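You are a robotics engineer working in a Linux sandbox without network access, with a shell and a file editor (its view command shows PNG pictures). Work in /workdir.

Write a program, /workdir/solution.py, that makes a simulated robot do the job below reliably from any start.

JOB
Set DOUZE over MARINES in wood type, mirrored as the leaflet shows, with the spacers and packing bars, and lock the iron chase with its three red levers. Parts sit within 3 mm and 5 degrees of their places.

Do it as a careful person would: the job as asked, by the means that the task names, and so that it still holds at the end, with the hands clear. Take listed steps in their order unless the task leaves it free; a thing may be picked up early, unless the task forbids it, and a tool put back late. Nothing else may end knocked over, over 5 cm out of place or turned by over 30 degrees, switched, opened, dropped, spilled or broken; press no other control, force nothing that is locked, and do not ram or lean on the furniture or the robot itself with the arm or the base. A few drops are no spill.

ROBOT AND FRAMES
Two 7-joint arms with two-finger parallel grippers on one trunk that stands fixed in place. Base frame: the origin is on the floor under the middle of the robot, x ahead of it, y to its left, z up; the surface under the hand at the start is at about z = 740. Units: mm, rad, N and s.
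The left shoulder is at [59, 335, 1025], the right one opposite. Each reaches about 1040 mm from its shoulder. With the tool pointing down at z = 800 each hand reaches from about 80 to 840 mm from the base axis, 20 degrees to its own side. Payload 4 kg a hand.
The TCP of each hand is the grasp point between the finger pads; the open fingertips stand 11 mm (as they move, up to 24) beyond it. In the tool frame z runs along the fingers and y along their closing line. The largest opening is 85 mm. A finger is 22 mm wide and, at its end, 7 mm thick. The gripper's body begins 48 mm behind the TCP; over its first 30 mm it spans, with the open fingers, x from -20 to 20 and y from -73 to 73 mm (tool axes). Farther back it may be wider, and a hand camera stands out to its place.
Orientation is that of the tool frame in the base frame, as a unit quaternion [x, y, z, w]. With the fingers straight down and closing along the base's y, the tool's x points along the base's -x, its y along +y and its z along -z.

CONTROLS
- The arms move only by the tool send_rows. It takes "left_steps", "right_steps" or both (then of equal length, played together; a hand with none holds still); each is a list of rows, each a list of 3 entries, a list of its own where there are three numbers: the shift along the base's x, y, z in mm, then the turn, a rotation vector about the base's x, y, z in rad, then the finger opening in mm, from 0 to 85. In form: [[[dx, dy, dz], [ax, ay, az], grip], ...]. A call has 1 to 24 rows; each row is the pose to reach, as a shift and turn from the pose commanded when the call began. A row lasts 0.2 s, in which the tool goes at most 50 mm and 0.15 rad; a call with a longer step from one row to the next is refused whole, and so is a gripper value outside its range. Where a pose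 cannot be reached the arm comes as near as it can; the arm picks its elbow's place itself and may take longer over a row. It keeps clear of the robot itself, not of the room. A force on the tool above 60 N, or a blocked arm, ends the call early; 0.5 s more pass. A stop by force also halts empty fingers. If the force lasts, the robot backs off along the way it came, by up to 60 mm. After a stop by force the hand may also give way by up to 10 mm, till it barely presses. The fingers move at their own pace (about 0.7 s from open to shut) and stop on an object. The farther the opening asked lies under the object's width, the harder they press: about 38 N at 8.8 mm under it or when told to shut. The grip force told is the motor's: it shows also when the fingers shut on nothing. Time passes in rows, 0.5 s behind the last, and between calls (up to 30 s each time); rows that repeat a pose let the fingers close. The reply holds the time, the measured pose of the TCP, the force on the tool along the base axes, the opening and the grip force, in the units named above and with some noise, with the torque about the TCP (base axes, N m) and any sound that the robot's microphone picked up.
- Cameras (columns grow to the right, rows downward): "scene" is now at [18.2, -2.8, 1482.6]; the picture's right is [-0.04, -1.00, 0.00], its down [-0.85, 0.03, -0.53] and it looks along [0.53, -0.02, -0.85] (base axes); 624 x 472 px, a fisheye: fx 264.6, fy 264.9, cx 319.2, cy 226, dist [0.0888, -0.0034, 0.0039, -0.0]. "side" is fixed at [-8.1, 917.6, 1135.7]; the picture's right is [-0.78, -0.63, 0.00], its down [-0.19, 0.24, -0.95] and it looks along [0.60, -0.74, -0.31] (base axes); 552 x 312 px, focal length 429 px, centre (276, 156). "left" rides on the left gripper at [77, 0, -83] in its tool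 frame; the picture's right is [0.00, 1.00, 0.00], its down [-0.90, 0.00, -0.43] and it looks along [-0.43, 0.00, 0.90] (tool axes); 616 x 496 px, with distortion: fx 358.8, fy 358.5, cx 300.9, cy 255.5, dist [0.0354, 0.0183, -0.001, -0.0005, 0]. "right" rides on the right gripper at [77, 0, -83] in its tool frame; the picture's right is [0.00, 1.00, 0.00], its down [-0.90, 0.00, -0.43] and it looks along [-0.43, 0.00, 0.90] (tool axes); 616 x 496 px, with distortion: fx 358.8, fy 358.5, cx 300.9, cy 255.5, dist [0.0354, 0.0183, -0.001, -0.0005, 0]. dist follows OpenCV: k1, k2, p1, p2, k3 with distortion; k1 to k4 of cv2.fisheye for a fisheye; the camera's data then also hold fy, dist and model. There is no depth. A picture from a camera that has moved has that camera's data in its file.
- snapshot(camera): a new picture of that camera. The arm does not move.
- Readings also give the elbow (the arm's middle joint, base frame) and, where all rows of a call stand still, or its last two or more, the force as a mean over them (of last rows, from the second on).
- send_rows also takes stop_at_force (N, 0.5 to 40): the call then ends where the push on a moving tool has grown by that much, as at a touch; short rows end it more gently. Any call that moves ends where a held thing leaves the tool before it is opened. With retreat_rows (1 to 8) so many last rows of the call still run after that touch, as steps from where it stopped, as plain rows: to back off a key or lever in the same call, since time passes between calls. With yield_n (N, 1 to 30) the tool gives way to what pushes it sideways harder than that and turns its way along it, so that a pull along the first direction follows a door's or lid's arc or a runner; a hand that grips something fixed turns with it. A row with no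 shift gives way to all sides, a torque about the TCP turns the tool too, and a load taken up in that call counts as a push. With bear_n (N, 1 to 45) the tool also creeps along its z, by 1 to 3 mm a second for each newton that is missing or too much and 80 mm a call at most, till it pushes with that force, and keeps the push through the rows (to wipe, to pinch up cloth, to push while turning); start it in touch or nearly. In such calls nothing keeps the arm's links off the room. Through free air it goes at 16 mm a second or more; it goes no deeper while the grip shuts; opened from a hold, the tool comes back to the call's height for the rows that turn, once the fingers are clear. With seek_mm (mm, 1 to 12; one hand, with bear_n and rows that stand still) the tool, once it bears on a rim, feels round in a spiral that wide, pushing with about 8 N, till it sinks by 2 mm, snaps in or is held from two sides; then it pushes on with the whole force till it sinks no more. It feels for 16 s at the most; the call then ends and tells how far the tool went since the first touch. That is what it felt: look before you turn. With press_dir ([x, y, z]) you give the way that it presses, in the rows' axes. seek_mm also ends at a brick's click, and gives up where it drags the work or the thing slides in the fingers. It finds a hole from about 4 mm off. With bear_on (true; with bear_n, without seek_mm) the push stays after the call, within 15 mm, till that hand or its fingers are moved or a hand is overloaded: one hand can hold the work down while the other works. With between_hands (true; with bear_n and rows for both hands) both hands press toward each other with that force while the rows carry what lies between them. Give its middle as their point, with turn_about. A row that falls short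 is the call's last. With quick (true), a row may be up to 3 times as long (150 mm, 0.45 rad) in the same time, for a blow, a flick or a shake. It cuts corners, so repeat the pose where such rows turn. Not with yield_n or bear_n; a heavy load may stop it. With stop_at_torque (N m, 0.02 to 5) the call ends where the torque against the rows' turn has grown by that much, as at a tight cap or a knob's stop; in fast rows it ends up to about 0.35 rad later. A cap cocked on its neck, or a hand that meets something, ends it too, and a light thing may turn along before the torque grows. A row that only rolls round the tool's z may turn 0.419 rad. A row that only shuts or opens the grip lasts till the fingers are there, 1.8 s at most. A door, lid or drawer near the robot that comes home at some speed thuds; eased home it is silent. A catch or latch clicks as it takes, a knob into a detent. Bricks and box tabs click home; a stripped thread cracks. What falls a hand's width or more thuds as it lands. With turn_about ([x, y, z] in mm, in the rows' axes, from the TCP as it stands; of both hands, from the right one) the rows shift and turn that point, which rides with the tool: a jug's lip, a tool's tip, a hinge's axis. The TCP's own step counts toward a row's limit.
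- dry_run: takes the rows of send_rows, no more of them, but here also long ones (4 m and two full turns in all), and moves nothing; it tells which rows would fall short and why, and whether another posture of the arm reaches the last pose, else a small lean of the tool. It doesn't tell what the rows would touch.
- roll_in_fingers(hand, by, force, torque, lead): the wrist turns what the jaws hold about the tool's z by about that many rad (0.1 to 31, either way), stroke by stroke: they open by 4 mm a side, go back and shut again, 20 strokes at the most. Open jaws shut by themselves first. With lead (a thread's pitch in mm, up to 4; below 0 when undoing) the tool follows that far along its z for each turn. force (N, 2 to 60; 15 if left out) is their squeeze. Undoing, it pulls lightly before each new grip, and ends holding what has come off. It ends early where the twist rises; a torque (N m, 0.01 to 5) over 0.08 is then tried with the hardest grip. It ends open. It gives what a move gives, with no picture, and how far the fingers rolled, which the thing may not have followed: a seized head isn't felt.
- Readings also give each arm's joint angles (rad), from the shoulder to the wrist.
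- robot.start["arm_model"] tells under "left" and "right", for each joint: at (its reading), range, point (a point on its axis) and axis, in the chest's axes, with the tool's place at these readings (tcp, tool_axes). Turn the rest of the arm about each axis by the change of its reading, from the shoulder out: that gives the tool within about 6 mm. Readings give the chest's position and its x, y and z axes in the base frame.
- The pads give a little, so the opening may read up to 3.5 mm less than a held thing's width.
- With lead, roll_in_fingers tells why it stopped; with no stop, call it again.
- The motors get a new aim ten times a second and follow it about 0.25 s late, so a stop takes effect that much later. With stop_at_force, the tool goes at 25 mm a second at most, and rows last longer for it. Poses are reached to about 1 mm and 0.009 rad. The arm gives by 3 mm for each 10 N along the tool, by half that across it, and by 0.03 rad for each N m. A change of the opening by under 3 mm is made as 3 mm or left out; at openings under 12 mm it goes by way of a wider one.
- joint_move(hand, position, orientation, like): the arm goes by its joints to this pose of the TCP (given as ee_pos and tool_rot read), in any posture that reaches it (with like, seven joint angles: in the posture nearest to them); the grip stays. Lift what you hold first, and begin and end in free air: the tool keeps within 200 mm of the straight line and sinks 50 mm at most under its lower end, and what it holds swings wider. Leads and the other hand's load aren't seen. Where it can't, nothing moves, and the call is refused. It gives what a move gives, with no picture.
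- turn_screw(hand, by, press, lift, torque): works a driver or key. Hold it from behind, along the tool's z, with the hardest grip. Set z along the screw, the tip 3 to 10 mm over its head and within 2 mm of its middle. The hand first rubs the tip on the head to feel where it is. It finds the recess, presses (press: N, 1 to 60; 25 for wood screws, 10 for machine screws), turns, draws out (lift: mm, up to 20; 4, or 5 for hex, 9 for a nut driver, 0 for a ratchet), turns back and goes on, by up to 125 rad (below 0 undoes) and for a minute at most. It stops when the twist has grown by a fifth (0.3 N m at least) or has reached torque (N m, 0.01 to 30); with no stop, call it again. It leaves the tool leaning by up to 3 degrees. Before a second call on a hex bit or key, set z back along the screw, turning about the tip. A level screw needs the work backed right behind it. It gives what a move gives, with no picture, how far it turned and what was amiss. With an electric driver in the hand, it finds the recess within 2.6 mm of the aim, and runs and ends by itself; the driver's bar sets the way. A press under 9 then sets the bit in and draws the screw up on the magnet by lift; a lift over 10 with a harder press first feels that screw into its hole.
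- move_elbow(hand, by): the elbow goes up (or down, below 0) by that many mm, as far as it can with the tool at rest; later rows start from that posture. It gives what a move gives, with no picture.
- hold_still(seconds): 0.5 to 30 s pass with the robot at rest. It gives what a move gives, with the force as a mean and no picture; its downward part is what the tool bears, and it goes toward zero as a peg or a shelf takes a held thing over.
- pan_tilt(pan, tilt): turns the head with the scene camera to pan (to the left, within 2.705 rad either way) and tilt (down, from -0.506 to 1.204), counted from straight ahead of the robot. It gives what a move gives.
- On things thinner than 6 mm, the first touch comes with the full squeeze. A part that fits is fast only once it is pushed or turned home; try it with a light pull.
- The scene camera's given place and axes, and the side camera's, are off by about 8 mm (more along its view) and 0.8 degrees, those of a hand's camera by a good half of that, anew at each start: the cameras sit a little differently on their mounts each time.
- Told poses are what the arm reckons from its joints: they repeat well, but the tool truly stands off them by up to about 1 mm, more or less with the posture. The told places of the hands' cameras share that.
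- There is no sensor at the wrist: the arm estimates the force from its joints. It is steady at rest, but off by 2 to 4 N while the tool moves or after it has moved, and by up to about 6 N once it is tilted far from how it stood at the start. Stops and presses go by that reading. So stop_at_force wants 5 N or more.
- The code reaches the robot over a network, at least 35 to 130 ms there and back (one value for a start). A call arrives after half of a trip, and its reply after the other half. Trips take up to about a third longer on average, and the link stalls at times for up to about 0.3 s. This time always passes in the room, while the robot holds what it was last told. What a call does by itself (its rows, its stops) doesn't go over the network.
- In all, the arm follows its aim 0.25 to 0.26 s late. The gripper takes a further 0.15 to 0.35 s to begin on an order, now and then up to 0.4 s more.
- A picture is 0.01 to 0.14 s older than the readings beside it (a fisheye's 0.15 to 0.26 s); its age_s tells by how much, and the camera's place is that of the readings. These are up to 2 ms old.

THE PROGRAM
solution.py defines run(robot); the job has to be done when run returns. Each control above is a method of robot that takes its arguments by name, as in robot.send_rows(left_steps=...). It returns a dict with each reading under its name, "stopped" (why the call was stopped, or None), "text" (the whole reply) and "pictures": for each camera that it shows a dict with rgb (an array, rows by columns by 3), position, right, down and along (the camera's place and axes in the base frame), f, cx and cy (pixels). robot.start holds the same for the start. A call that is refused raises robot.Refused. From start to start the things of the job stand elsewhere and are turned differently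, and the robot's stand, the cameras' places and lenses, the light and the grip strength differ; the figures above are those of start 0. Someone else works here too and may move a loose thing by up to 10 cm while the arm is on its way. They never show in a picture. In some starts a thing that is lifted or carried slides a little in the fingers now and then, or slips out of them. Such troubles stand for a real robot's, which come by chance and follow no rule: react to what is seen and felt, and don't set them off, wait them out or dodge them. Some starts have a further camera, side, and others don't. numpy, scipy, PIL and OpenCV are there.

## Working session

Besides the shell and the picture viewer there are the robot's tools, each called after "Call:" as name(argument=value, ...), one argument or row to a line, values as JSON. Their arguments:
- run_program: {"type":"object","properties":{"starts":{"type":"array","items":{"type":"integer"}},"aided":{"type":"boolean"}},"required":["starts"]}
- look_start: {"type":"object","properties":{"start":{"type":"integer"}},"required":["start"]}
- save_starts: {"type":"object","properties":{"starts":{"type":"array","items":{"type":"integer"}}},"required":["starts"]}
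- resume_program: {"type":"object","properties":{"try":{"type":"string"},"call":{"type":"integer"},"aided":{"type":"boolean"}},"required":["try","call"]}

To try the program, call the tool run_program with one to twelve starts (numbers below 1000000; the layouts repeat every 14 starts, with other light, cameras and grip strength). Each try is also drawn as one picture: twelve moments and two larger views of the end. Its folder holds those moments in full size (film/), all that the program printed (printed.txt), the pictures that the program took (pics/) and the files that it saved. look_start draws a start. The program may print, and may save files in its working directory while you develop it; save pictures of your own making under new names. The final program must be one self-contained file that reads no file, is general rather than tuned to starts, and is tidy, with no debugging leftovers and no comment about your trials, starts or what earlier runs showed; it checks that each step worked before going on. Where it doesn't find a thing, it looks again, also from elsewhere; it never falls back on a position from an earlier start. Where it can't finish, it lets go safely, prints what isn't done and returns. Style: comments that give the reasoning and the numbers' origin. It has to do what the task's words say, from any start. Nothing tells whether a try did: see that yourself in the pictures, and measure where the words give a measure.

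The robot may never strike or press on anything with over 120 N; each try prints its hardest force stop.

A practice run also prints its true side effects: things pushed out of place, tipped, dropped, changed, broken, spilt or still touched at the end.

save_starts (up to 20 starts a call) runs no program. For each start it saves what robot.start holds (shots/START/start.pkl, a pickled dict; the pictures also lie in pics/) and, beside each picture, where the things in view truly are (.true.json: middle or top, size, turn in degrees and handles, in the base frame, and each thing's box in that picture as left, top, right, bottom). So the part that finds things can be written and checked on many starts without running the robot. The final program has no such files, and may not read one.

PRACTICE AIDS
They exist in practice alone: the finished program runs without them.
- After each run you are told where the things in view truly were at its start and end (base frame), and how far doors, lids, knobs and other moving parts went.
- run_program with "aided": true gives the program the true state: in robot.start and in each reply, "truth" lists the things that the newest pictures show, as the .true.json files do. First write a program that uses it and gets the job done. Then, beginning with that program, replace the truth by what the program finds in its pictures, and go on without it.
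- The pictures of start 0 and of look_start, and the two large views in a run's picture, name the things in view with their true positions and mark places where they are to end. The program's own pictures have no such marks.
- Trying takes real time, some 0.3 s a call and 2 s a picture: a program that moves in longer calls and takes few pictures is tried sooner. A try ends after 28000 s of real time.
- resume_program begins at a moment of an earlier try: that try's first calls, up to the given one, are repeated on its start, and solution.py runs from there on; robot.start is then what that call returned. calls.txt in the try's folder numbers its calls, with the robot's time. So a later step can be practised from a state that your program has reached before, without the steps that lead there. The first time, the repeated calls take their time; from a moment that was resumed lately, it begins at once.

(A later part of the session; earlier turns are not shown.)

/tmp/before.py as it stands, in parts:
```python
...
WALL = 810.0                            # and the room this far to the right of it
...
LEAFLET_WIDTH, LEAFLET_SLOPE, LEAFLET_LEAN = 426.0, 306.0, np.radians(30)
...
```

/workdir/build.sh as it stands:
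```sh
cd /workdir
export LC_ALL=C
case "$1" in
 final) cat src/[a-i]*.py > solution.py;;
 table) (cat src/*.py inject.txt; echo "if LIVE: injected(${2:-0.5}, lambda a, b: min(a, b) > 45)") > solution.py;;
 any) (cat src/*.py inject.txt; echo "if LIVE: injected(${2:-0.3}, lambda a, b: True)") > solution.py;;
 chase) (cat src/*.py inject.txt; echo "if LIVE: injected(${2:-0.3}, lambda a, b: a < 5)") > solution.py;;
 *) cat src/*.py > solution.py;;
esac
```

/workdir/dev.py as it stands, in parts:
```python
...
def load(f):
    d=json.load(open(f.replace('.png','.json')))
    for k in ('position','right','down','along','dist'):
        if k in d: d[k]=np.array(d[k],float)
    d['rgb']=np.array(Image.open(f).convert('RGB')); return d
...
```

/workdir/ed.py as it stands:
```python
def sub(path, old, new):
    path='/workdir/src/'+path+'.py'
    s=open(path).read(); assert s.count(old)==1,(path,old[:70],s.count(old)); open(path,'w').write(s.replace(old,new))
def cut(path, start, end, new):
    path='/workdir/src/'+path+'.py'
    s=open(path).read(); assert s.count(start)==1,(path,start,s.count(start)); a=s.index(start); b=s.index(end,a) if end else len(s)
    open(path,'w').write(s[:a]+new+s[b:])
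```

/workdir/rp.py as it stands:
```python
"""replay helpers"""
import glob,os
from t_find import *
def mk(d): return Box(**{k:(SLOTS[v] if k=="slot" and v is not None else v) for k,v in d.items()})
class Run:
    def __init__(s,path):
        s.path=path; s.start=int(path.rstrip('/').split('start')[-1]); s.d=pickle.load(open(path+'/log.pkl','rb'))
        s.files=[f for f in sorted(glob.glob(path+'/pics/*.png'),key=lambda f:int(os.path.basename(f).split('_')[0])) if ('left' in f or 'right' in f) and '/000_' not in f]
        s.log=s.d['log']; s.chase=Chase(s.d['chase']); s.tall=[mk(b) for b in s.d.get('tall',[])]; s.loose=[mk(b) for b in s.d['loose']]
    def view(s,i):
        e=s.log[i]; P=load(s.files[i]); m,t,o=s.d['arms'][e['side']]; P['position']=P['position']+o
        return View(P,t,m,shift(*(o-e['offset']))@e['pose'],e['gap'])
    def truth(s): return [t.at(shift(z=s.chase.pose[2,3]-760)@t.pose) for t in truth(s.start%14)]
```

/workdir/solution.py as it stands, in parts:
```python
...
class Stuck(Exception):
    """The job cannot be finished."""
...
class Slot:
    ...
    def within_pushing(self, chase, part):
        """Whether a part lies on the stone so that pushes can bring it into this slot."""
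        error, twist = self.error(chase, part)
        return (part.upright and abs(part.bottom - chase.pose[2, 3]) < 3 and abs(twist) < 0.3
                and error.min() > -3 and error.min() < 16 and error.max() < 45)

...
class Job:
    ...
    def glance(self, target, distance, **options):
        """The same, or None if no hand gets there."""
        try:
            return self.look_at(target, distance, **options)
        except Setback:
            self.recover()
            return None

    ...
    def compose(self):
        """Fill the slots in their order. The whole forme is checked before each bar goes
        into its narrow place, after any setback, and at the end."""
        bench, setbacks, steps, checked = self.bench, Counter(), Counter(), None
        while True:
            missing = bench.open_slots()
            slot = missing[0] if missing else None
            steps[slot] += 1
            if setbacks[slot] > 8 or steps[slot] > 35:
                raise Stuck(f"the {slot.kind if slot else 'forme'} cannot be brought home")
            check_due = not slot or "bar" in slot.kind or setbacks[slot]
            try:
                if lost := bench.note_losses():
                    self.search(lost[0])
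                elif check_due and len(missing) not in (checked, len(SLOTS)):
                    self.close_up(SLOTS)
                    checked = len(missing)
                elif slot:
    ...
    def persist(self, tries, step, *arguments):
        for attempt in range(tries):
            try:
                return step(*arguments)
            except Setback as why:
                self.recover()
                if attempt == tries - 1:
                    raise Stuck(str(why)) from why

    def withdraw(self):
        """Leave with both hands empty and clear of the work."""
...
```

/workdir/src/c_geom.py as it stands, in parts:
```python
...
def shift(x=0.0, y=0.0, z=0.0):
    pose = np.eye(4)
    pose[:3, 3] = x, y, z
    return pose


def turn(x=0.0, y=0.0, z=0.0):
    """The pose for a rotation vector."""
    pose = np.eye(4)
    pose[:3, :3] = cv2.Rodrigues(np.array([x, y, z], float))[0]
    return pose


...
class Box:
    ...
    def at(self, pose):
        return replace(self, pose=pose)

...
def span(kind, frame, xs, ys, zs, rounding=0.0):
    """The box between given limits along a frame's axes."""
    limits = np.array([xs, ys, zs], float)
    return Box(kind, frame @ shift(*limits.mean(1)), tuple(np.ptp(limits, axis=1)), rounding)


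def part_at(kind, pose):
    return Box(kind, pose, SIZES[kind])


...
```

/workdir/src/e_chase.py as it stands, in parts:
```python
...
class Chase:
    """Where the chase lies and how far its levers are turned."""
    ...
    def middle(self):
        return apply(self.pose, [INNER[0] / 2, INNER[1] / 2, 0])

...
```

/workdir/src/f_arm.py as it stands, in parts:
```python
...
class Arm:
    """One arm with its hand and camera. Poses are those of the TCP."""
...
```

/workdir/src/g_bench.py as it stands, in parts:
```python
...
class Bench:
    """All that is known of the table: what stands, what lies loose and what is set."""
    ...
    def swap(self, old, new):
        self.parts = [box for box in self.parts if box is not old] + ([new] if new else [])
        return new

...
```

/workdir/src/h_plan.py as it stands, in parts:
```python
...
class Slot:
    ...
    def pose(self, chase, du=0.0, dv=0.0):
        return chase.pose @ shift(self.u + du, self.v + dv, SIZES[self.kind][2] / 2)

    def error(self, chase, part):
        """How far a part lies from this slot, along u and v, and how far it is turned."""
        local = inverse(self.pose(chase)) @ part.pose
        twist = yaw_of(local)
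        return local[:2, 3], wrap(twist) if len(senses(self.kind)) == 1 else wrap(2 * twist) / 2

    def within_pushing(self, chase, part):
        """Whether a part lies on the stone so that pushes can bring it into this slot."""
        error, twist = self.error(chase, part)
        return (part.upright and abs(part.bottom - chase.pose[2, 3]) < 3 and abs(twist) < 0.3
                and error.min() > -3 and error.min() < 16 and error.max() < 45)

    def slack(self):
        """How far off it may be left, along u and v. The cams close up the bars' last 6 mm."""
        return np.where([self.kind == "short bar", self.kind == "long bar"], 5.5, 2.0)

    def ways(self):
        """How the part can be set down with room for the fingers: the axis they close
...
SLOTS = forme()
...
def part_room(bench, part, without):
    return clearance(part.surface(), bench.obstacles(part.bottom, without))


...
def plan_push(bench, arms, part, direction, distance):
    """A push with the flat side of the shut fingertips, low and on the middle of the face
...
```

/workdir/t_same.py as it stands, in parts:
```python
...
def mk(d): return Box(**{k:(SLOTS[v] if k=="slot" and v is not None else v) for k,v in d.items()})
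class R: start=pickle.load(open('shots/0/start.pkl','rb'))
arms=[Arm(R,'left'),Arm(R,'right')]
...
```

View /workdir/v/a.png

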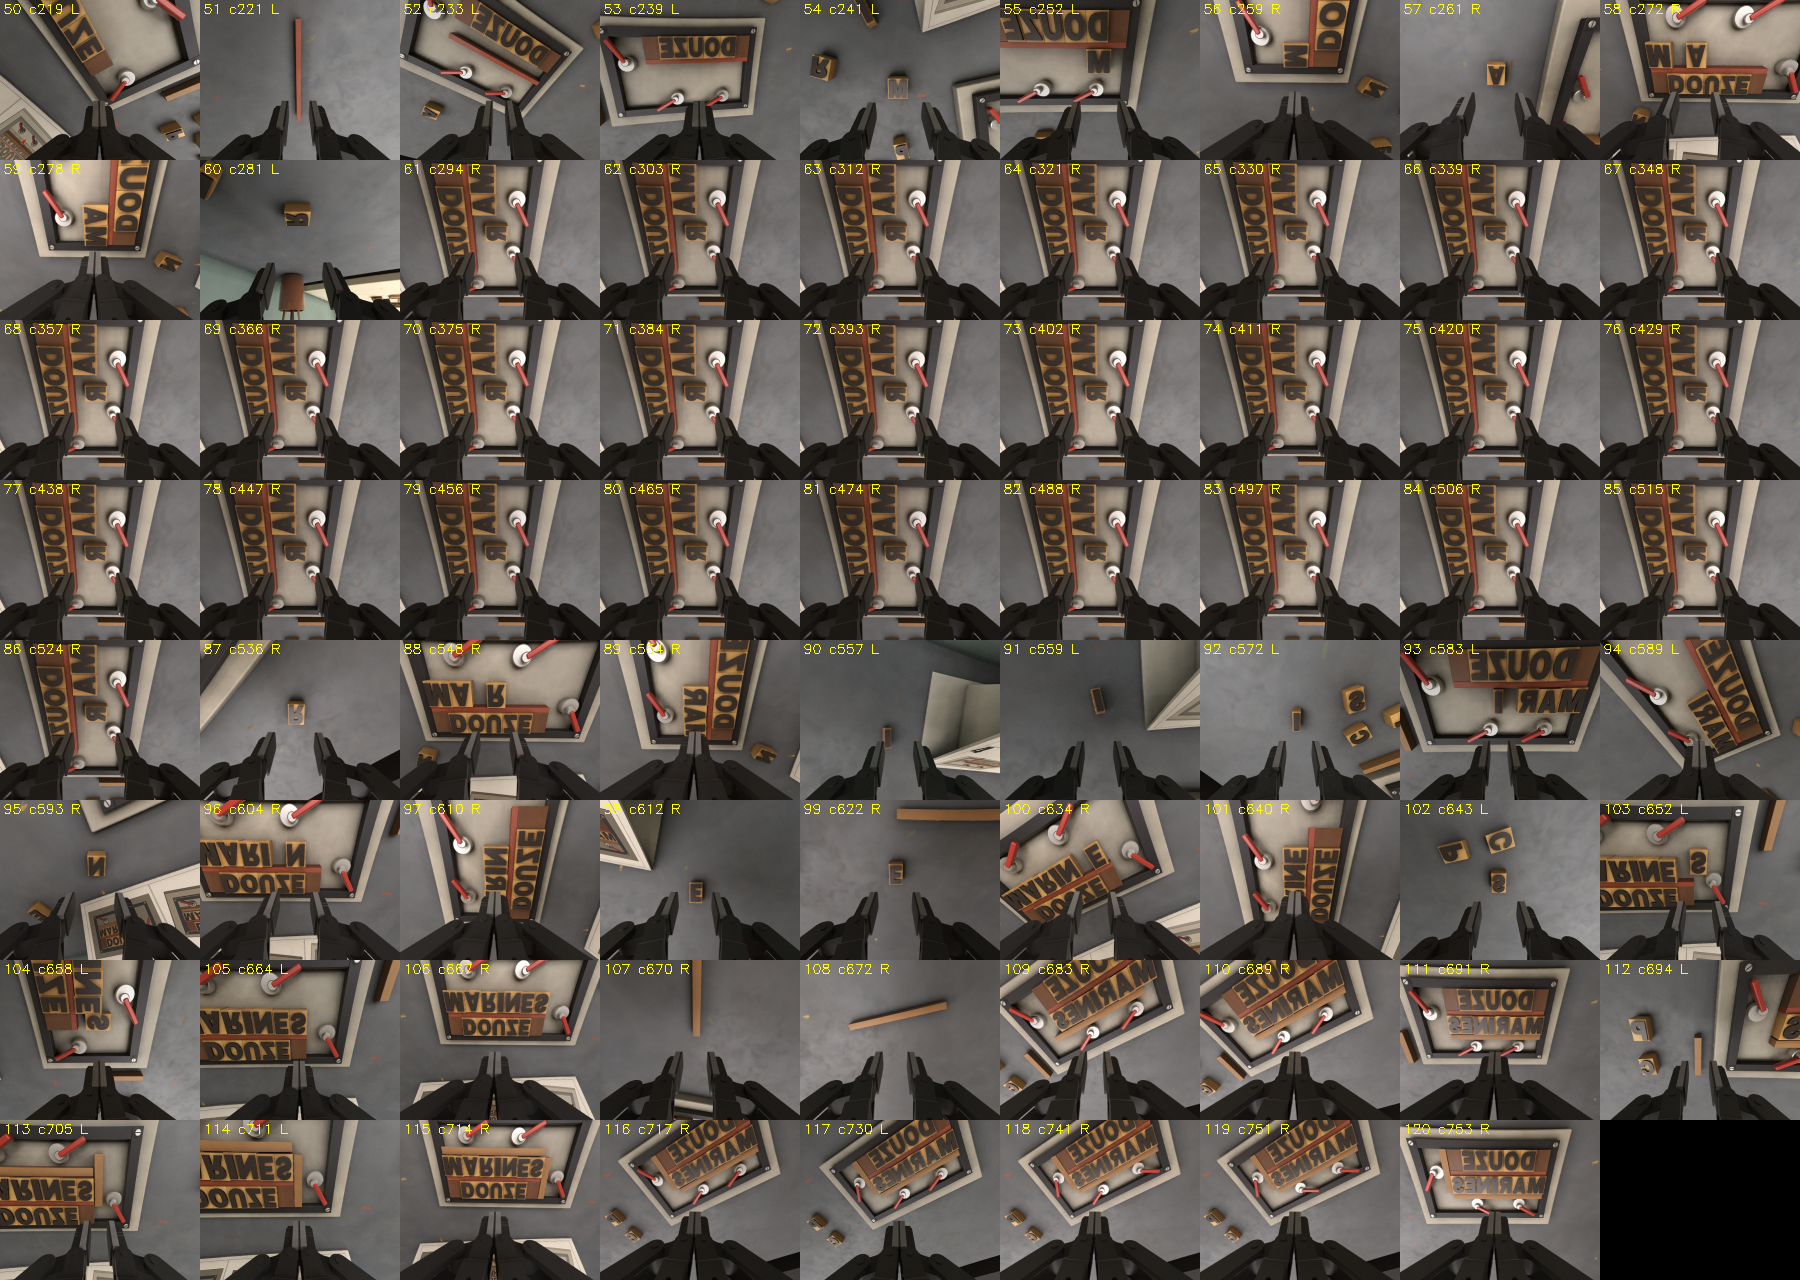

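```bash
cd /workdir && export OMP_NUM_THREADS=1 && cat > t_land.py <<'E'
"""every landing of every slot: accepted for pushing, and do pushes bring it home?"""
from rp import *
d=pickle.load(open('shots/0/start.pkl','rb'))
class R: start=d
arms=[Arm(R,'left'),Arm(R,'right')]; rng=np.random.default_rng(int(sys.argv[1])); slope=turn(y=LEAFLET_LEAN-np.pi/2); res={}
for x,y in eval(sys.argv[2]):
    ch=Chase(shift(x,y,760)@turn(z=np.pi/2))
    lf=span("leaflet",shift(x+160,ch.middle[1]+30,740)@slope,(28,LEAFLET_SLOPE+10),(-223,223),(-120,10))
    for a in arms: a.wall=ch.middle[1]-WALL
    for i,sl in enumerate(SLOTS):
        for short in sorted({(w[0],w[2]) for w in sl.ways()}):
            axis,short=short
            B=Bench(ch,[lf],[replace(part_at(s.kind,s.pose(ch)),slot=s) for s in SLOTS[:i]])
            if part_room(B,part_at(sl.kind,sl.pose(ch,*short)),None)<1.5: continue
            e=np.array(short,float)+rng.uniform(-1,1,2)
            if short[1-axis]<10 and 'bar' not in sl.kind: e[1-axis]=rng.uniform(0,1.5)
            part=B.swap(None,part_at(sl.kind,sl.pose(ch,*e))); txt='' if sl.within_pushing(ch,part) else 'NOTWITHIN '
            for _ in range(5):
                err,_t=sl.error(ch,part); ex=err-sl.slack(); axes=[a for a in np.argsort(-ex) if ex[a]>0]
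                for a in axes:
                    if plan_push(B,arms,part,-ch.pose[:3,a],err[a]):
                        part=B.swap(part,part.at(shift(*-ch.pose[:3,a]*(err[a]-(1 if err[1-a]>=6 else 0)))@part.pose)); txt+='uv'[a]; break
                else: break
            err,_t=sl.error(ch,part)
            if (err-sl.slack()).max()>0.01: txt+=' LEFT%s'%err.round()
            res.setdefault((i,sl.kind,short),Counter())[txt]+=1
for k,v in res.items():
    if any('L' in t or 'N' in t for t in v) or min(k[2])>10: print(k,dict(v))
E
(timeout 550 python t_land.py 0 "[(654,-44),(704,-144),(754,-194)]" > /tmp/a.txt 2>&1 & timeout 550 python t_land.py 1 "[(654,-144),(704,-94),(754,-44)]" > /tmp/b.txt 2>&1; wait); cat /tmp/a.txt; echo; cat /tmp/b.txt; grep -h "^  off [RS] " runs/01[4-9]*/notes.txt | awk '$3>10 && $4>10' | cut -c1-60 | head
```

```text
(0, 'spacer', (21, 13)) {'uv': 3}
(1, 'D', (21, 13)) {'uv': 3}
(2, 'O', (21, 13)) {'uv': 3}
(3, 'U', (21, 13)) {'uv': 3}
(4, 'Z', (21, 13)) {'uv': 3}
(5, 'E', (21, 13)) {'uv': 3}
(10, 'R', (21, 13)) {'uv': 3}
(10, 'R', (17, 19)) {'NOTWITHIN vu': 3}
(14, 'S', (21, 13)) {'uv': 3}
(14, 'S', (17, 19)) {'NOTWITHIN vu': 3}

(0, 'spacer', (21, 13)) {'uv': 3}
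(1, 'D', (21, 13)) {'uv': 3}
(2, 'O', (21, 13)) {'uv': 3}
(3, 'U', (21, 13)) {'uv': 3}
(4, 'Z', (21, 13)) {'uv': 3}
(5, 'E', (21, 13)) {'uv': 3}
(10, 'R', (21, 13)) {'uv': 3}
(10, 'R', (17, 19)) {'NOTWITHIN vu': 3}
(14, 'S', (21, 13)) {'uv': 3}
(14, 'S', (17, 19)) {'NOTWITHIN vu': 3}
  off S [20.72 11.51] -0.1 #76 c402
  off S [21.96 12.67] -0.37 #77 c398
  off S [21.62 12.66] 0.11 #71 c393
  off S [21.7  13.55] -0.02 #71 c380
  off S [21.04 11.66] 0.43 #73 c374
  off S [20.53 13.02] -0.1 #74 c389
  off S [21.23 13.29] -0.07 #78 c390
  off S [21.6  13.87] 0.11 #73 c379
  off S [21.05 11.38] 0.08 #74 c395
  off S [21.46 14.68] 0.22 #75 c394
```

```bash
cd /workdir && export OMP_NUM_THREADS=1 && rm -rf src_020 && cp -r src src_020 && python - <<'E'
from ed import *
sub('h_plan','''        """Whether a part lies on the stone so that pushes can bring it into this slot."""
''','''        """Whether a part lies on the stone so that pushes can bring it into this slot. The
        limits take in every landing of ways(), with 4 mm or more to spare."""
''')
sub('h_plan','error.min() > -3 and error.min() < 16 and error.max() < 45','-3 < error.min() < 21 and error.max() < 45')
sub('i_job','''            except Setback:
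                setbacks[slot] += 1
''','''            except Setback as why:
                print(f"Trying again at the {name}: {why}.")
                setbacks[slot] += 1
''')
sub('i_job','''            steps[slot] += 1
''','''            name = slot.kind if slot else "forme"
            steps[slot] += 1
''')
sub('i_job','''f"the {slot.kind if slot else 'forme'} cannot be brought home"''','''f"the {name} cannot be brought home"''')
sub('i_job','''                    raise Stuck(str(why)) from why
''','''                    raise Stuck(str(why)) from why
                print(f"Trying again: {why}.")
''')
E
sh build.sh && python t_land.py 0 "[(654,-44),(754,-194)]" | grep "17, 19\|NOT\|LEFT"; for d in runs/01[4789]_*; do grep "^==" $d/notes.txt | awk -v d=$d '{n[$2" "$3]++} END{for(k in n) if(n[k]>5) print d,k,n[k]}'; done
cat >> solution.py <<'E'

_ways = Slot.ways
Slot.ways = lambda s: [(a, g, short, -1.0 if short == (17, 19) else c) for a, g, short, c in _ways(s)]
E
```

```text
(10, 'R', (17, 19)) {'vu': 2}
(14, 'S', (17, 19)) {'vu': 2}
runs/017_start20 15 long 7
runs/017_start20 4 Z 6
runs/017_start20 13 E 7
runs/017_start22 12 N 9
runs/017_start23 3 U 6
runs/018_start24 1 D 6
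runs/018_start25 1 D 9
runs/018_start26 7 strip 9
runs/018_start30 0 spacer 23
runs/018_start32 9 A 6
runs/018_start33 7 strip 9
runs/019_start38 10 R 6
```

Call:
run_program(
  starts=[108,46,47,51],
)

```text
start 108: the program ran to its end; ended at 1138 s after 489 calls; force stops 0; side effects: none; picture: runs/021_start108/film.png
truly, at the start (base frame, mm): blank spacer middle [774.0, -44.0, 748.0], turned -67.0 degrees; letter d block middle [479.0, -97.0, 752.0], turned 3.0 degrees; letter o block middle [423.0, 201.0, 752.0], turned -43.0 degrees; letter u block middle [582.0, -225.0, 752.0], turned 30.0 degrees; letter z block middle [535.0, -346.0, 752.0], turned -125.0 degrees; letter e block middle [845.0, -351.0, 752.0], turned 104.0 degrees; blank spacer middle [452.0, -250.0, 748.0], turned 151.0 degrees; letter m block middle [756.0, 216.0, 752.0], turned -104.0 degrees; letter a block middle [453.0, 18.0, 752.0], turned 179.0 degrees; letter r block middle [818.0, 325.0, 752.0], turned 59.0 degrees; letter i block middle [879.0, 234.0, 752.0], turned 103.0 degrees; letter n block middle [782.0, -192.0, 752.0], turned 68.0 degrees; letter e block middle [690.0, -239.0, 752.0], turned 51.0 degrees; letter s block middle [577.0, 302.0, 752.0], turned -13.0 degrees; thin spacing strip middle [584.0, 448.0, 748.0], turned -83.0 degrees; short packing bar middle [577.0, 148.0, 748.0], turned 0.0 degrees
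truly, at the end (base frame, mm): blank spacer middle [686.0, 22.0, 768.0], turned -90.0 degrees; letter d block middle [686.0, -105.0, 772.0], turned -90.0 degrees; letter o block middle [686.0, -77.0, 772.0], turned 90.0 degrees; letter u block middle [686.0, -49.0, 772.0], turned -90.0 degrees; letter z block middle [686.0, -24.0, 772.0], turned -90.0 degrees; letter e block middle [642.0, -1.0, 772.0], turned -90.0 degrees; blank spacer middle [686.0, -131.0, 768.0], turned -90.0 degrees; letter m block middle [642.0, -127.0, 772.0], turned -90.0 degrees; letter a block middle [642.0, -95.0, 772.0], turned -90.0 degrees; letter r block middle [642.0, -67.0, 772.0], turned -90.0 degrees; letter i block middle [642.0, -47.0, 772.0], turned 90.0 degrees; letter n block middle [642.0, -26.0, 772.0], turned 90.0 degrees; letter e block middle [686.0, -1.0, 772.0], turned -90.0 degrees; letter s block middle [641.0, 23.0, 772.0], turned -90.0 degrees; thin spacing strip middle [664.0, -55.0, 768.0], turned 90.0 degrees; short packing bar middle [664.0, 42.0, 768.0], turned -180.0 degrees
DOUZE over MARINES is set and the chase is locked.

start 46: the program ran to its end; ended at 1106 s after 469 calls; force stops 0; side effects: none; picture: runs/021_start46/film.png
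truly, at the start (base frame, mm): blank spacer middle [450.0, 3.0, 748.0], turned -17.0 degrees; letter d block middle [703.0, -246.0, 752.0], turned 162.0 degrees; letter o block middle [401.0, 65.0, 752.0], turned -70.0 degrees; letter u block middle [524.0, -470.0, 752.0], turned -114.0 degrees; letter z block middle [386.0, -84.0, 752.0], turned 111.0 degrees; letter e block middle [402.0, -11.0, 752.0], turned 13.0 degrees; blank spacer middle [587.0, -221.0, 748.0], turned 93.0 degrees; letter m block middle [454.0, 429.0, 752.0], turned 121.0 degrees; letter a block middle [559.0, 308.0, 752.0], turned -48.0 degrees; letter r block middle [624.0, 405.0, 752.0], turned 176.0 degrees; letter i block middle [413.0, 133.0, 752.0], turned -3.0 degrees; letter n block middle [808.0, -327.0, 752.0], turned 79.0 degrees; letter e block middle [590.0, -420.0, 752.0], turned -24.0 degrees; letter s block middle [423.0, 254.0, 752.0], turned -152.0 degrees; thin spacing strip middle [662.0, 458.0, 748.0], turned -5.0 degrees; short packing bar middle [734.0, 271.0, 748.0], turned -79.0 degrees
truly, at the end (base frame, mm): blank spacer middle [636.0, 22.0, 768.0], turned 90.0 degrees; letter d block middle [636.0, -105.0, 772.0], turned -90.0 degrees; letter o block middle [636.0, -77.0, 772.0], turned 90.0 degrees; letter u block middle [636.0, -50.0, 772.0], turned -90.0 degrees; letter z block middle [636.0, -24.0, 772.0], turned -90.0 degrees; letter e block middle [591.0, -1.0, 772.0], turned -90.0 degrees; blank spacer middle [636.0, -131.0, 768.0], turned -90.0 degrees; letter m block middle [592.0, -127.0, 772.0], turned -90.0 degrees; letter a block middle [592.0, -95.0, 772.0], turned -90.0 degrees; letter r block middle [592.0, -67.0, 772.0], turned -90.0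 degrees; letter i block middle [591.0, -47.0, 772.0], turned 90.0 degrees; letter n block middle [592.0, -26.0, 772.0], turned -90.0 degrees; letter e block middle [636.0, -1.0, 772.0], turned -90.0 degrees; letter s block middle [592.0, 22.0, 772.0], turned -90.0 degrees; thin spacing strip middle [614.0, -54.0, 768.0], turned -90.0 degrees; short packing bar middle [614.0, 42.0, 768.0], turned 0.0 degrees
DOUZE over MARINES is set and the chase is locked.

start 47: the program ran to its end; ended at 1112 s after 480 calls; force stops 0; side effects: none; picture: runs/021_start47/film.png
truly, at the start (base frame, mm): blank spacer middle [727.0, -328.0, 748.0], turned -25.0 degrees; letter d block middle [306.0, -190.0, 752.0], turned 101.0 degrees; letter o block middle [620.0, 164.0, 752.0], turned 91.0 degrees; letter u block middle [607.0, -463.0, 752.0], turned 0.0 degrees; letter z block middle [351.0, -246.0, 752.0], turned 90.0 degrees; letter e block middle [457.0, -13.0, 752.0], turned -157.0 degrees; blank spacer middle [668.0, -228.0, 748.0], turned 117.0 degrees; letter m block middle [702.0, 405.0, 752.0], turned 33.0 degrees; letter a block middle [382.0, 16.0, 752.0], turned -174.0 degrees; letter r block middle [802.0, 261.0, 752.0], turned 124.0 degrees; letter i block middle [526.0, 346.0, 752.0], turned -4.0 degrees; letter n block middle [791.0, -392.0, 752.0], turned 86.0 degrees; letter e block middle [428.0, -374.0, 752.0], turned -154.0 degrees; letter s block middle [478.0, 152.0, 752.0], turned -54.0 degrees; thin spacing strip middle [713.0, 275.0, 748.0], turned -76.0 degrees; short packing bar middle [482.0, 479.0, 748.0], turned 164.0 degrees
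truly, at the end (base frame, mm): blank spacer middle [636.0, -131.0, 768.0], turned -90.0 degrees; letter d block middle [636.0, -105.0, 772.0], turned -90.0 degrees; letter o block middle [636.0, -77.0, 772.0], turned 90.0 degrees; letter u block middle [636.0, -50.0, 772.0], turned -90.0 degrees; letter z block middle [636.0, -25.0, 772.0], turned -90.0 degrees; letter e block middle [591.0, -1.0, 772.0], turned -90.0 degrees; blank spacer middle [636.0, 22.0, 768.0], turned -90.0 degrees; letter m block middle [592.0, -127.0, 772.0], turned -90.0 degrees; letter a block middle [592.0, -95.0, 772.0], turned -90.0 degrees; letter r block middle [591.0, -67.0, 772.0], turned -90.0 degrees; letter i block middle [592.0, -47.0, 772.0], turned 90.0 degrees; letter n block middle [592.0, -26.0, 772.0], turned 90.0 degrees; letter e block middle [636.0, -2.0, 772.0], turned -90.0 degrees; letter s block middle [591.0, 23.0, 772.0], turned -90.0 degrees; thin spacing strip middle [614.0, -54.0, 768.0], turned -90.0 degrees; short packing bar middle [614.0, 42.0, 768.0], turned 0.0 degrees
DOUZE over MARINES is set and the chase is locked.

start 51: the program ran to its end; ended at 1322 s after 545 calls; force stops 0; side effects: none; picture: runs/021_start51/film.png
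truly, at the start (base frame, mm): blank spacer middle [569.0, -454.0, 748.0], turned 162.0 degrees; letter d block middle [560.0, -99.0, 752.0], turned 48.0 degrees; letter o block middle [515.0, 381.0, 752.0], turned 38.0 degrees; letter u block middle [811.0, -107.0, 752.0], turned -64.0 degrees; letter z block middle [663.0, -182.0, 752.0], turned -100.0 degrees; letter e block middle [740.0, -417.0, 752.0], turned -70.0 degrees; blank spacer middle [529.0, -197.0, 748.0], turned -69.0 degrees; letter m block middle [459.0, 16.0, 752.0], turned 161.0 degrees; letter a block middle [711.0, 267.0, 752.0], turned 140.0 degrees; letter r block middle [581.0, 421.0, 752.0], turned 165.0 degrees; letter i block middle [526.0, 131.0, 752.0], turned 72.0 degrees; letter n block middle [533.0, -22.0, 752.0], turned 98.0 degrees; letter e block middle [741.0, -143.0, 752.0], turned 109.0 degrees; letter s block middle [572.0, 504.0, 752.0], turned -180.0 degrees; thin spacing strip middle [661.0, 465.0, 748.0], turned 107.0 degrees; short packing bar middle [855.0, 12.0, 748.0], turned 98.0 degrees
truly, at the end (base frame, mm): blank spacer middle [736.0, -31.0, 768.0], turned 90.0 degrees; letter d block middle [736.0, -5.0, 772.0], turned -90.0 degrees; letter o block middle [736.0, 23.0, 772.0], turned -90.0 degrees; letter u block middle [736.0, 50.0, 772.0], turned -90.0 degrees; letter z block middle [736.0, 75.0, 772.0], turned -90.0 degrees; letter e block middle [736.0, 98.0, 772.0], turned -90.0 degrees; blank spacer middle [736.0, 122.0, 768.0], turned -90.0 degrees; letter m block middle [692.0, -27.0, 772.0], turned -90.0 degrees; letter a block middle [691.0, 5.0, 772.0], turned -90.0 degrees; letter r block middle [691.0, 33.0, 772.0], turned -90.0 degrees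; letter i block middle [692.0, 53.0, 772.0], turned -90.0 degrees; letter n block middle [692.0, 74.0, 772.0], turned 90.0 degrees; letter e block middle [691.0, 99.0, 772.0], turned -90.0 degrees; letter s block middle [692.0, 122.0, 772.0], turned -90.0 degrees; thin spacing strip middle [714.0, 45.0, 768.0], turned 90.0 degrees; short packing bar middle [714.0, 142.0, 768.0], turned -179.0 degrees
Trying again at the spacer: the fingers did not close on the spacer.
Trying again at the E: stopped in row 19 (right hand): the held thing left the tool; the commanded pose is now the measured one.
DOUZE over MARINES is set and the chase is locked.
```

```bash
cd /workdir && for d in runs/021_*; do echo "## $d"; grep "^  off [RS] [-0-9. ]*#\|push .* [RS] \|SETBACK\|^== 1[04] " $d/notes.txt | cut -c1-70 | paste -sd';' | cut -c1-620; done; echo; for d in runs/019_* runs/021_*; do grep "^  off [A-Za-z ]* [-0-9.]* [-0-9.]* [-0-9.]* #" $d/notes.txt | awk '{n=NF; u=$(n-4); v=$(n-3); m=(u<v)?u:v; if(m>a)a=m; if(m<b)b=m} END{printf "%s/%s ",a,b}'; done
```

```text
## runs/021_start108
== 10 R 614.2 #57 c270;== 10 R 643.4 #58 c281;  off R 16.9 19.5 0.3 #59 c283;  push True R [1. 0.] 19.52 #59 c287;  off R 16.1 1.4 0.8 #60 c289;  push True R [ 0. -1.] 16.13 #60 c293;  off R 0.1 0.6 0.4 #61 c295;== 14 S 871.4 #72 c379;== 14 S 902.6 #73 c389;  off S 16.5 19.2 0.5 #74 c391;  push True S [1. 0.] 19.15 #74 c395;  off S 15.7 1.0 0.2 #75 c397;  push True S [ 0. -1.] 15.75 #75 c401;  off S 0.8 1.2 0.6 #76 c403
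## runs/021_start46
== 10 R 638.1 #55 c268;== 10 R 661.4 #56 c277;  off R 16.5 17.9 0.2 #57 c279;  push True R [1. 0.] 17.92 #57 c283;  off R 17.0 0.4 0.4 #58 c285;  push True R [ 0. -1.] 16.98 #58 c289;  off R -0.1 -0.4 0.5 #59 c291;== 14 S 841.0 #68 c355;== 14 S 864.8 #69 c365;  off S 16.0 18.5 0.6 #70 c367;  push True S [1. 0.] 18.54 #70 c371;  off S 15.5 -0.8 0.3 #71 c373;  push True S [ 0. -1.] 15.51 #71 c377;  off S 0.9 0.1 0.8 #72 c379
## runs/021_start47
== 10 R 626.6 #58 c273;== 10 R 665.3 #59 c288;  off R 20.7 0.2 0.1 #60 c290;  push True R [-0. -1.] 20.71 #60 c294;  off R 0.4 0.3 0.3 #61 c296;== 14 S 819.5 #70 c357;== 14 S 847.4 #71 c367;  off S 17.0 19.1 0.5 #72 c369;  push True S [ 1. -0.] 19.14 #72 c373;  off S 16.6 1.1 -0.0 #73 c375;  push True S [-0. -1.] 16.57 #73 c379;  off S 0.7 1.3 0.5 #74 c381
## runs/021_start51
SETBACK the fingers did not close on the spacer #25 c70;== 10 R 655.0 #57 c281;== 10 R 687.1 #58 c291;  off R 17.7 19.3 0.4 #59 c293;  push True R [1. 0.] 19.31 #59 c297;  off R 16.9 2.2 0.1 #60 c299;  push True R [ 0. -1.] 16.85 #60 c303;  off R -0.3 0.8 0.7 #61 c305;SETBACK stopped in row 19 (right hand): the held thing left the tool; ;== 14 S 973.4 #76 c406;== 14 S 996.3 #77 c415;  off S 17.7 19.5 0.1 #78 c417;  push True S [1. 0.] 19.48 #78 c421;  off S 17.7 2.5 -0.1 #79 c423;  push True S [ 0. -1.] 17.65 #79 c427;  off S 0.2 1.7 1.1 #80 c429;  push True S [1. 0.] 2.58 #81 c435

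12.3/-1.4 13.7/-1.0 14.2/-1.0 12.2/-0.5 13.2/-0.7 11.8/-0.5 12.6/-0.9 13.1/-0.6 13.6/-0.8 13.6/-0.8 13.2/-1.2 13.6/-0.9 16.9/-1.0 16.5/-1.6 17.0/-0.9 17.7/-0.9 
```

```bash
cd /workdir && export OMP_NUM_THREADS=1 && sh build.sh final && wc solution.py && awk 'length>100' solution.py | head && python -c "import solution; print('ok')" && grep -n "pickle\|_ways\|INJECT\|open(" solution.py; ls; ls tries 2>/dev/null | tail -5
```

```text
  2462  14984 121864 solution.py
ok
ba0.py
ba1.npy
ba1.py
ba2.py
build.sh
col.py
crop.py
dev.py
ed.py
gl0.py
gl1.py
gl2.py
gl3.py
gl4.py
glyphs.pkl
inject.txt
lf0.py
mini.py
mont.py
pics
poly0.pkl
poly1.pkl
prof.py
resume.txt
rp.py
runs
shots
solution.py
src
src_014
src_019
src_020
src_pre15
src_pre17
start0
t_cal.py
t_cls.py
t_crop.py
t_dist.py
t_elb.py
t_end.py
t_find.py
t_h.py
t_head.py
t_hunt.py
t_land.py
t_lev.py
t_mc.py
t_obs.py
t_patch.py
t_plan.py
t_same.py
t_scene.py
t_see.py
t_sense.py
t_sense2.py
t_sheet.py
t_show.py
t_side.py
t_sw.py
t_tmp.py
t_unm.py
t_ways.py
v
wrglyph.py
```

```bash
cd /workdir && sed -n 1,330p solution.py | cut -c1-130
```

```text
"""Set DOUZE over MARINES in wood type and lock the chase.

The hand cameras are calibrated on the chase. Each part is found by matching its
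drawn outline to the pictures, carried into the chase, set down a finger's
thickness short of its place and pushed home with the shut fingertips. Then the
three cam levers are swung to their stops. Each step is checked by a picture, by
the fingers' opening or by touch. A part that has been moved or has slipped out is
looked for, turned upright again if it has fallen over, and set anew.

Units are mm and rad. A pose is a 4 x 4 matrix. The chase's own frame has its
origin on the stone in the far right inner corner, u running left along the far
rail and v toward the robot. These are the directions "along the line" and "down
the page" of the print, so in (u, v) the mirrored forme reads like ordinary text.
"""
import contextlib
import functools
import itertools
from collections import Counter
from dataclasses import dataclass, replace

import cv2
import numpy as np
from scipy.ndimage import map_coordinates
from scipy.optimize import least_squares
from scipy.spatial.transform import Rotation

# ------------------------------------------------------------------ the things

# Sizes of the chase, triangulated from hand camera pictures.
INNER = (227.5, 128.8)                  # clear space between the rails, along u and v
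RAIL_WIDTH, RAIL_HEIGHT = 14.0, 12.0
STONE = (-35.4, 263.3, -30.4, 168.5)    # u from, u to, v from, v to
STONE_HEIGHT = 20.0
TABLE_Z = 740.0                         # as the task gives it; a touch refines it
WORK_AREA = (480.0, 660.0)              # half axes of the table's room round the chase
NEAR_EDGE = 385.0                       # the table ends this far before the chase's middle
WALL = 810.0                            # and the room this far to the right of it

# Each lever's pivot (u, v) and its direction when open. The leaflet shows them
# locked a third of a turn further anticlockwise. The side one comes first: the
# lines must close up lengthwise before the other two pinch them.
LEVERS = (((208.0, 40.3), np.radians(-60)), ((44.5, 109.0), np.radians(30)),
          ((133.5, 109.0), np.radians(30)))
LEVER_SWING = np.radians(120)
LEVER_LENGTH, LEVER_WIDTH, LEVER_TOP = 39.5, 6.0, 23.0
CAM_RADIUS, CAM_THROW, CAM_HEIGHT, POST_RADIUS = 12.5, 4.5, 12.5, 5.5

# The leaflet is a board that leans back behind the chase.
LEAFLET_WIDTH, LEAFLET_SLOPE, LEAFLET_LEAN = 426.0, 306.0, np.radians(30)

# Sizes along u, v and up. C and P lie on the table too and must be left alone.
LETTER_WIDTHS = dict(A=29, C=26, D=28, E=22, I=14, M=34, N=28, O=28, P=26, R=27, S=24,
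                     U=26, Z=24)
SIZES = {letter: (width, 36, 23) for letter, width in LETTER_WIDTHS.items()}
SIZES.update({"spacer": (25, 36, 17), "strip": (178, 8, 17), "long bar": (178, 12, 17),
              "short bar": (12, 79, 17)})
RELIEF = 3.0                            # the inked face stands this high on its block

# The letters' faces, traced from close pictures: u, v pairs in tenths of a mm from
# the block's middle. A bar sets off the outline of a counter.
FACES = {
    "A": "-43,-156 42,-156 127,156 50,157 36,115 -38,115 -53,157 -125,156 | 4,-69 12,41 -16,37",
    "C": "-23,154 -68,133 -92,103 -110,45 -112,1 -109,-51 -89,-108 -65,-135 -35,-154 25,-155 "
         "66,-135 89,-108 104,-72 109,-28 45,-26 32,-67 10,-81 -16,-79 -29,-63 -38,-36 -40,21 "
         "-34,54 -20,77 2,82 37,64 48,27 102,29 109,34 106,68 89,113 58,143 25,154",
    "D": "50,-143 74,-126 94,-103 112,-58 116,-7 112,50 96,97 69,132 30,150 -8,156 -118,156 "
         "-120,121 -120,-156 15,-154 | -4,-75 -31,-75 -38,-71 -39,51 -32,78 -2,80 28,62 38,29 "
         "36,-35 25,-62",
    "E": "-92,-157 88,-156 87,-82 -23,-74 -22,-47 71,-40 71,33 -24,38 -21,74 90,82 89,156 "
         "-91,155",
    "I": "-47,-153 47,-153 47,153 -47,153",
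    "M": "-151,-153 -40,-153 6,2 44,-153 151,-154 152,152 71,151 73,-29 33,152 -37,152 -77,-26 "
         "-69,152 -149,155",
    "N": "-121,-155 -54,-155 45,-19 51,-155 120,-155 121,155 54,155 -45,19 -51,155 -120,155",
    "O": "34,-153 69,-138 94,-115 113,-85 123,-33 122,36 109,88 80,128 58,143 25,154 -26,153 "
         "-65,139 -90,117 -109,87 -124,23 -116,-65 -99,-102 -70,-135 -44,-147 -12,-156 | 5,-82 "
         "-18,-81 -35,-66 -44,-50 -49,15 -34,59 -22,73 -5,84 27,77 43,52 48,24 45,-44 23,-77",
    "P": "63,-148 92,-114 108,-72 107,-26 88,20 71,37 51,51 -29,58 -32,154 -107,156 -111,99 "
         "-111,-158 25,-158 | 15,-78 -29,-82 -26,-25 15,-26 25,-60",
    "R": "68,-145 95,-115 107,-76 107,-44 99,-17 78,16 66,23 68,35 112,155 32,154 -13,48 "
         "-36,45 -41,154 -115,155 -116,-155 40,-154 | -37,-81 -35,-54 -39,-35 -35,-29 22,-33 "
         "27,-61 20,-81 -12,-83",
    "S": "21,-155 52,-143 80,-121 95,-91 94,-56 35,-52 29,-57 24,-73 4,-83 -14,-79 -24,-65 "
         "12,-42 34,-38 57,-30 84,-7 104,33 101,86 85,123 52,149 24,156 -30,153 -71,134 "
         "-86,120 -100,86 -102,49 -47,47 -30,55 -27,75 -19,81 14,84 33,66 11,51 -50,30 -83,4 "
         "-99,-37 -98,-89 -82,-125 -56,-144 -21,-156",
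    "U": "110,-156 109,65 92,109 62,140 16,155 -34,153 -73,137 -95,112 -113,61 -114,-156 "
         "-43,-156 -42,40 -32,64 -19,76 1,81 24,72 38,45 39,-142 46,-157",
    "Z": "-93,-156 93,-156 95,-128 6,77 97,84 97,156 -97,156 -99,128 -9,-77 -93,-84",
}
GLYPHS = {letter: [np.array([pair.split(",") for pair in outline.split()], float) / 10
                   for outline in text.split("|")] for letter, text in FACES.items()}


# -------------------------------------------------------------------- geometry

UP = np.array([0.0, 0.0, 1.0])


def shift(x=0.0, y=0.0, z=0.0):
    pose = np.eye(4)
    pose[:3, 3] = x, y, z
    return pose


def turn(x=0.0, y=0.0, z=0.0):
    """The pose for a rotation vector."""
    pose = np.eye(4)
    pose[:3, :3] = cv2.Rodrigues(np.array([x, y, z], float))[0]
    return pose


def inverse(pose):
    return np.linalg.inv(pose)


def apply(pose, points):
    return np.asarray(points, float) @ pose[:3, :3].T + pose[:3, 3]


def rotation_vector(pose):
    return Rotation.from_matrix(pose[:3, :3]).as_rotvec()


def yaw_of(pose):
    return np.arctan2(pose[1, 0], pose[0, 0])


def wrap(angle):
    return (angle + np.pi) % (2 * np.pi) - np.pi


def apart(first, second):
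    """How far two poses are from each other; a turn counts as at 100 mm from its axis."""
    return (np.linalg.norm((first - second)[:3, 3])
            + 100 * np.linalg.norm(rotation_vector(first @ inverse(second))))


def turn_onto(first, second):
    """The least turn that takes one direction into another, as a rotation vector."""
    hinge = np.cross(first, second)
    sine = np.linalg.norm(hinge)
    return hinge * np.arctan2(sine, np.dot(first, second)) / max(sine, 1e-9)


def about(point, motion):
    """The motion, carried out about a point instead of the origin."""
    return shift(*point) @ motion @ shift(*-np.asarray(point))


def lattice(xs, ys, zs=(0,)):
    """A point for each combination of these coordinates."""
    return np.array(list(itertools.product(xs, ys, zs)))


CORNERS = lattice(*[(-0.5, 0.5)] * 3)


@dataclass(eq=False)
class Box:
    """A loose part or an obstacle; its pose is that of its middle."""
    kind: str
    pose: np.ndarray
    size: tuple
    rounding: float = 0.0       # radius of the upright edges
    seen_from: float = np.inf   # how remote the look was that gave the pose
    slot: object = None         # its place in the forme, once it is set there

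    @property
    def centre(self):
        return self.pose[:3, 3]

    @property
    def height(self):
        return np.abs(self.pose[2, :3]) @ self.size

    @property
    def upright(self):
        return self.pose[2, 2] > 0.9

    @property
    def levelling(self):
        """The least turn that would lay it flat, though not on end."""
        axis = (np.abs(self.pose[2, :3]) * np.less(self.size, 40)).argmax()
        return turn(*turn_onto(self.pose[:3, axis] * np.sign(self.pose[2, axis]), UP))

    @property
    def bottom(self):
        return self.centre[2] - self.height / 2

    @property
    def top(self):
        return self.centre[2] + self.height / 2

    def at(self, pose):
        return replace(self, pose=pose)

    def corners(self):
        return apply(self.pose, CORNERS * self.size)

    def surface(self, spacing=4.0):
        """Points all over the faces."""
        return apply(self.pose, box_points(tuple(self.size), spacing))

    def distance(self, points):
        """Signed distance of each point from the surface."""
        beyond = np.abs((points - self.centre) @ self.pose[:3, :3]) - np.divide(self.size, 2)
        flat = beyond[:, :2] + self.rounding
        aside = (np.linalg.norm(np.maximum(flat, 0), axis=1) + np.minimum(flat.max(1), 0)
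                 - self.rounding)
        above = beyond[:, 2]
        return (np.hypot(np.maximum(aside, 0), np.maximum(above, 0))
                + np.minimum(np.maximum(aside, above), 0))


@functools.lru_cache(maxsize=None)
def box_points(size, spacing):
    axes = [np.linspace(-s / 2, s / 2, int(np.ceil(s / spacing)) + 1) for s in size]
    grid = np.stack(np.meshgrid(*axes), -1).reshape(-1, 3)
    return grid[np.isclose(np.abs(grid), np.divide(size, 2)).any(1)]


def span(kind, frame, xs, ys, zs, rounding=0.0):
    """The box between given limits along a frame's axes."""
    limits = np.array([xs, ys, zs], float)
    return Box(kind, frame @ shift(*limits.mean(1)), tuple(np.ptp(limits, axis=1)), rounding)


def part_at(kind, pose):
    return Box(kind, pose, SIZES[kind])


def clearance(points, obstacles):
    """The least distance from any point to any obstacle, up to 50 mm."""
    low, high = points.min(0), points.max(0)
    least = 50.0
    for box in obstacles:
        reach = np.abs(box.pose[:3, :3]) @ box.size / 2
        if np.maximum(box.centre - reach - high, low - box.centre - reach).max() < least:
            least = min(least, box.distance(points).min())
    return least


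def overlap(first, second):
    """Whether two boxes lie so far into each other that they cannot be two things."""
    return min(first.distance(second.surface(6.0)).min(), second.distance(first.surface(6.0)).min(),
               first.distance(second.centre[None])[0] - 6) < -3.5


# --------------------------------------------------------------------- the hand

PAD_WIDTH, PAD_THICKNESS = 22.0, 7.0
FINGER_THICKNESS = 13.0     # with the link behind the pad, from 6 mm above the tip on
OPEN, SHUT = 85.0, 0.0
DOWN = turn(y=np.pi)        # fingers straight down, closing along y


def tip_reach(gap):
    """How far the fingertips stand beyond the TCP. They swing on 57 mm links, from
    11 mm when open to the 24.4 mm that a touch on the table gives when shut."""
    return np.sqrt(57.15 ** 2 - (gap / 2 - 4.9) ** 2) - 32.5


@functools.lru_cache(maxsize=None)
def finger_boxes(gap):
    """Pads, links and knuckles in the tool frame, as the other hand's camera shows them."""
    tip, inner, here = tip_reach(gap), gap / 2, np.eye(4)
    boxes = []
    for side in (-1, 1):
        for kind, half, across, along in (
                ("pad", PAD_WIDTH / 2, (inner, inner + PAD_THICKNESS), (tip - 38, tip)),
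                ("link", 7.5, (inner + PAD_THICKNESS, inner + FINGER_THICKNESS),
                 (tip - 44, tip - 6)),
                ("knuckle", 15, (inner, inner + 33), (tip - 62, tip - 42)),
                ("crank", 20, (0, 62 + gap / 8), (-78, min(tip - 60, -48)))):
            boxes.append(span(kind, here, (-half, half), np.multiply(side, across), along))
    return boxes


@functools.lru_cache(maxsize=None)
def hand_points(gap):
    """Points on the whole hand up to the wrist joint, in the tool frame."""
    here = np.eye(4)
    body = (span("camera", here, (-56, 102), (-24, 24), (-125, -78)),
            span("flange", here, (-45, 90), (-45, 45), (-185, -125)),
            span("wrist", here, (-50, 50), (-50, 50), (-360, -185)))
    fine = [box.surface(3.0 if box.kind in ("pad", "link") else 9.0) for box in finger_boxes(gap)]
    return np.vstack(fine + [box.surface(16.0) for box in body])


# --------------------------------------------------------------------- pictures

class View:
    """A picture with its lens distortion taken out, and where it was taken from."""

    def __init__(self, picture, tint=None, mount=np.eye(4), tool=None, gap=OPEN):
        fx, cx, cy = picture["f"], picture["cx"], picture["cy"]
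        lens = np.array([[fx, 0, cx], [0, picture.get("fy", fx), cy], [0, 0, 1]])
        dist = np.array(picture.get("dist", np.zeros(5)), float)
        size = picture["rgb"].shape[1::-1]
        if picture.get("model") == "fisheye":
            # Straightened, the middle of a fisheye picture takes a larger canvas.
            size = (2 * size[0], 2 * size[1])
            self.lens = np.array([[1.5 * fx, 0, 2 * cx], [0, 1.5 * fx, 2 * cy], [0, 0, 1]])
            maps = cv2.fisheye.initUndistortRectifyMap(lens, dist, np.eye(3), self.lens, size,
                                                       cv2.CV_32FC1)
        else:
            self.lens = lens
            maps = cv2.initUndistortRectifyMap(lens, dist, None, lens, size, cv2.CV_32FC1)
        self.rgb = cv2.remap(np.asarray(picture["rgb"], np.float32), *maps, cv2.INTER_LINEAR,
                             borderMode=cv2.BORDER_REPLICATE)
        self.told = shift(*picture["position"])
        axes = np.stack([picture["right"], picture["down"], picture["along"]], 1)
        self.told[:3, :3] = Rotation.from_matrix(axes).as_matrix()
        self.pose = self.told @ mount

        # Free: within the picture and not hidden by the hand's own fingers.
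        inside = cv2.remap(np.ones(picture["rgb"].shape[:2], np.uint8), *maps, cv2.INTER_NEAREST)
        self.free = cv2.erode(inside, np.ones((7, 7), np.uint8), borderValue=0)
        if tool is not None:
            fingers = [box.at(tool @ box.pose) for box in finger_boxes(round(gap))]
            self.free &= 1 - self.outline(fingers, grow=6)

        logs = np.log(cv2.GaussianBlur(self.rgb, (0, 0), 0.6) + 6)
        self.light = logs.mean(2)
        self.ratios = logs[..., :1] - logs[..., [2, 1]]
        self.balance(np.zeros(2) if tint is None else tint)

    def balance(self, tint):
        """Red over blue, as a logarithm, does not change with shade. Counted from the
```

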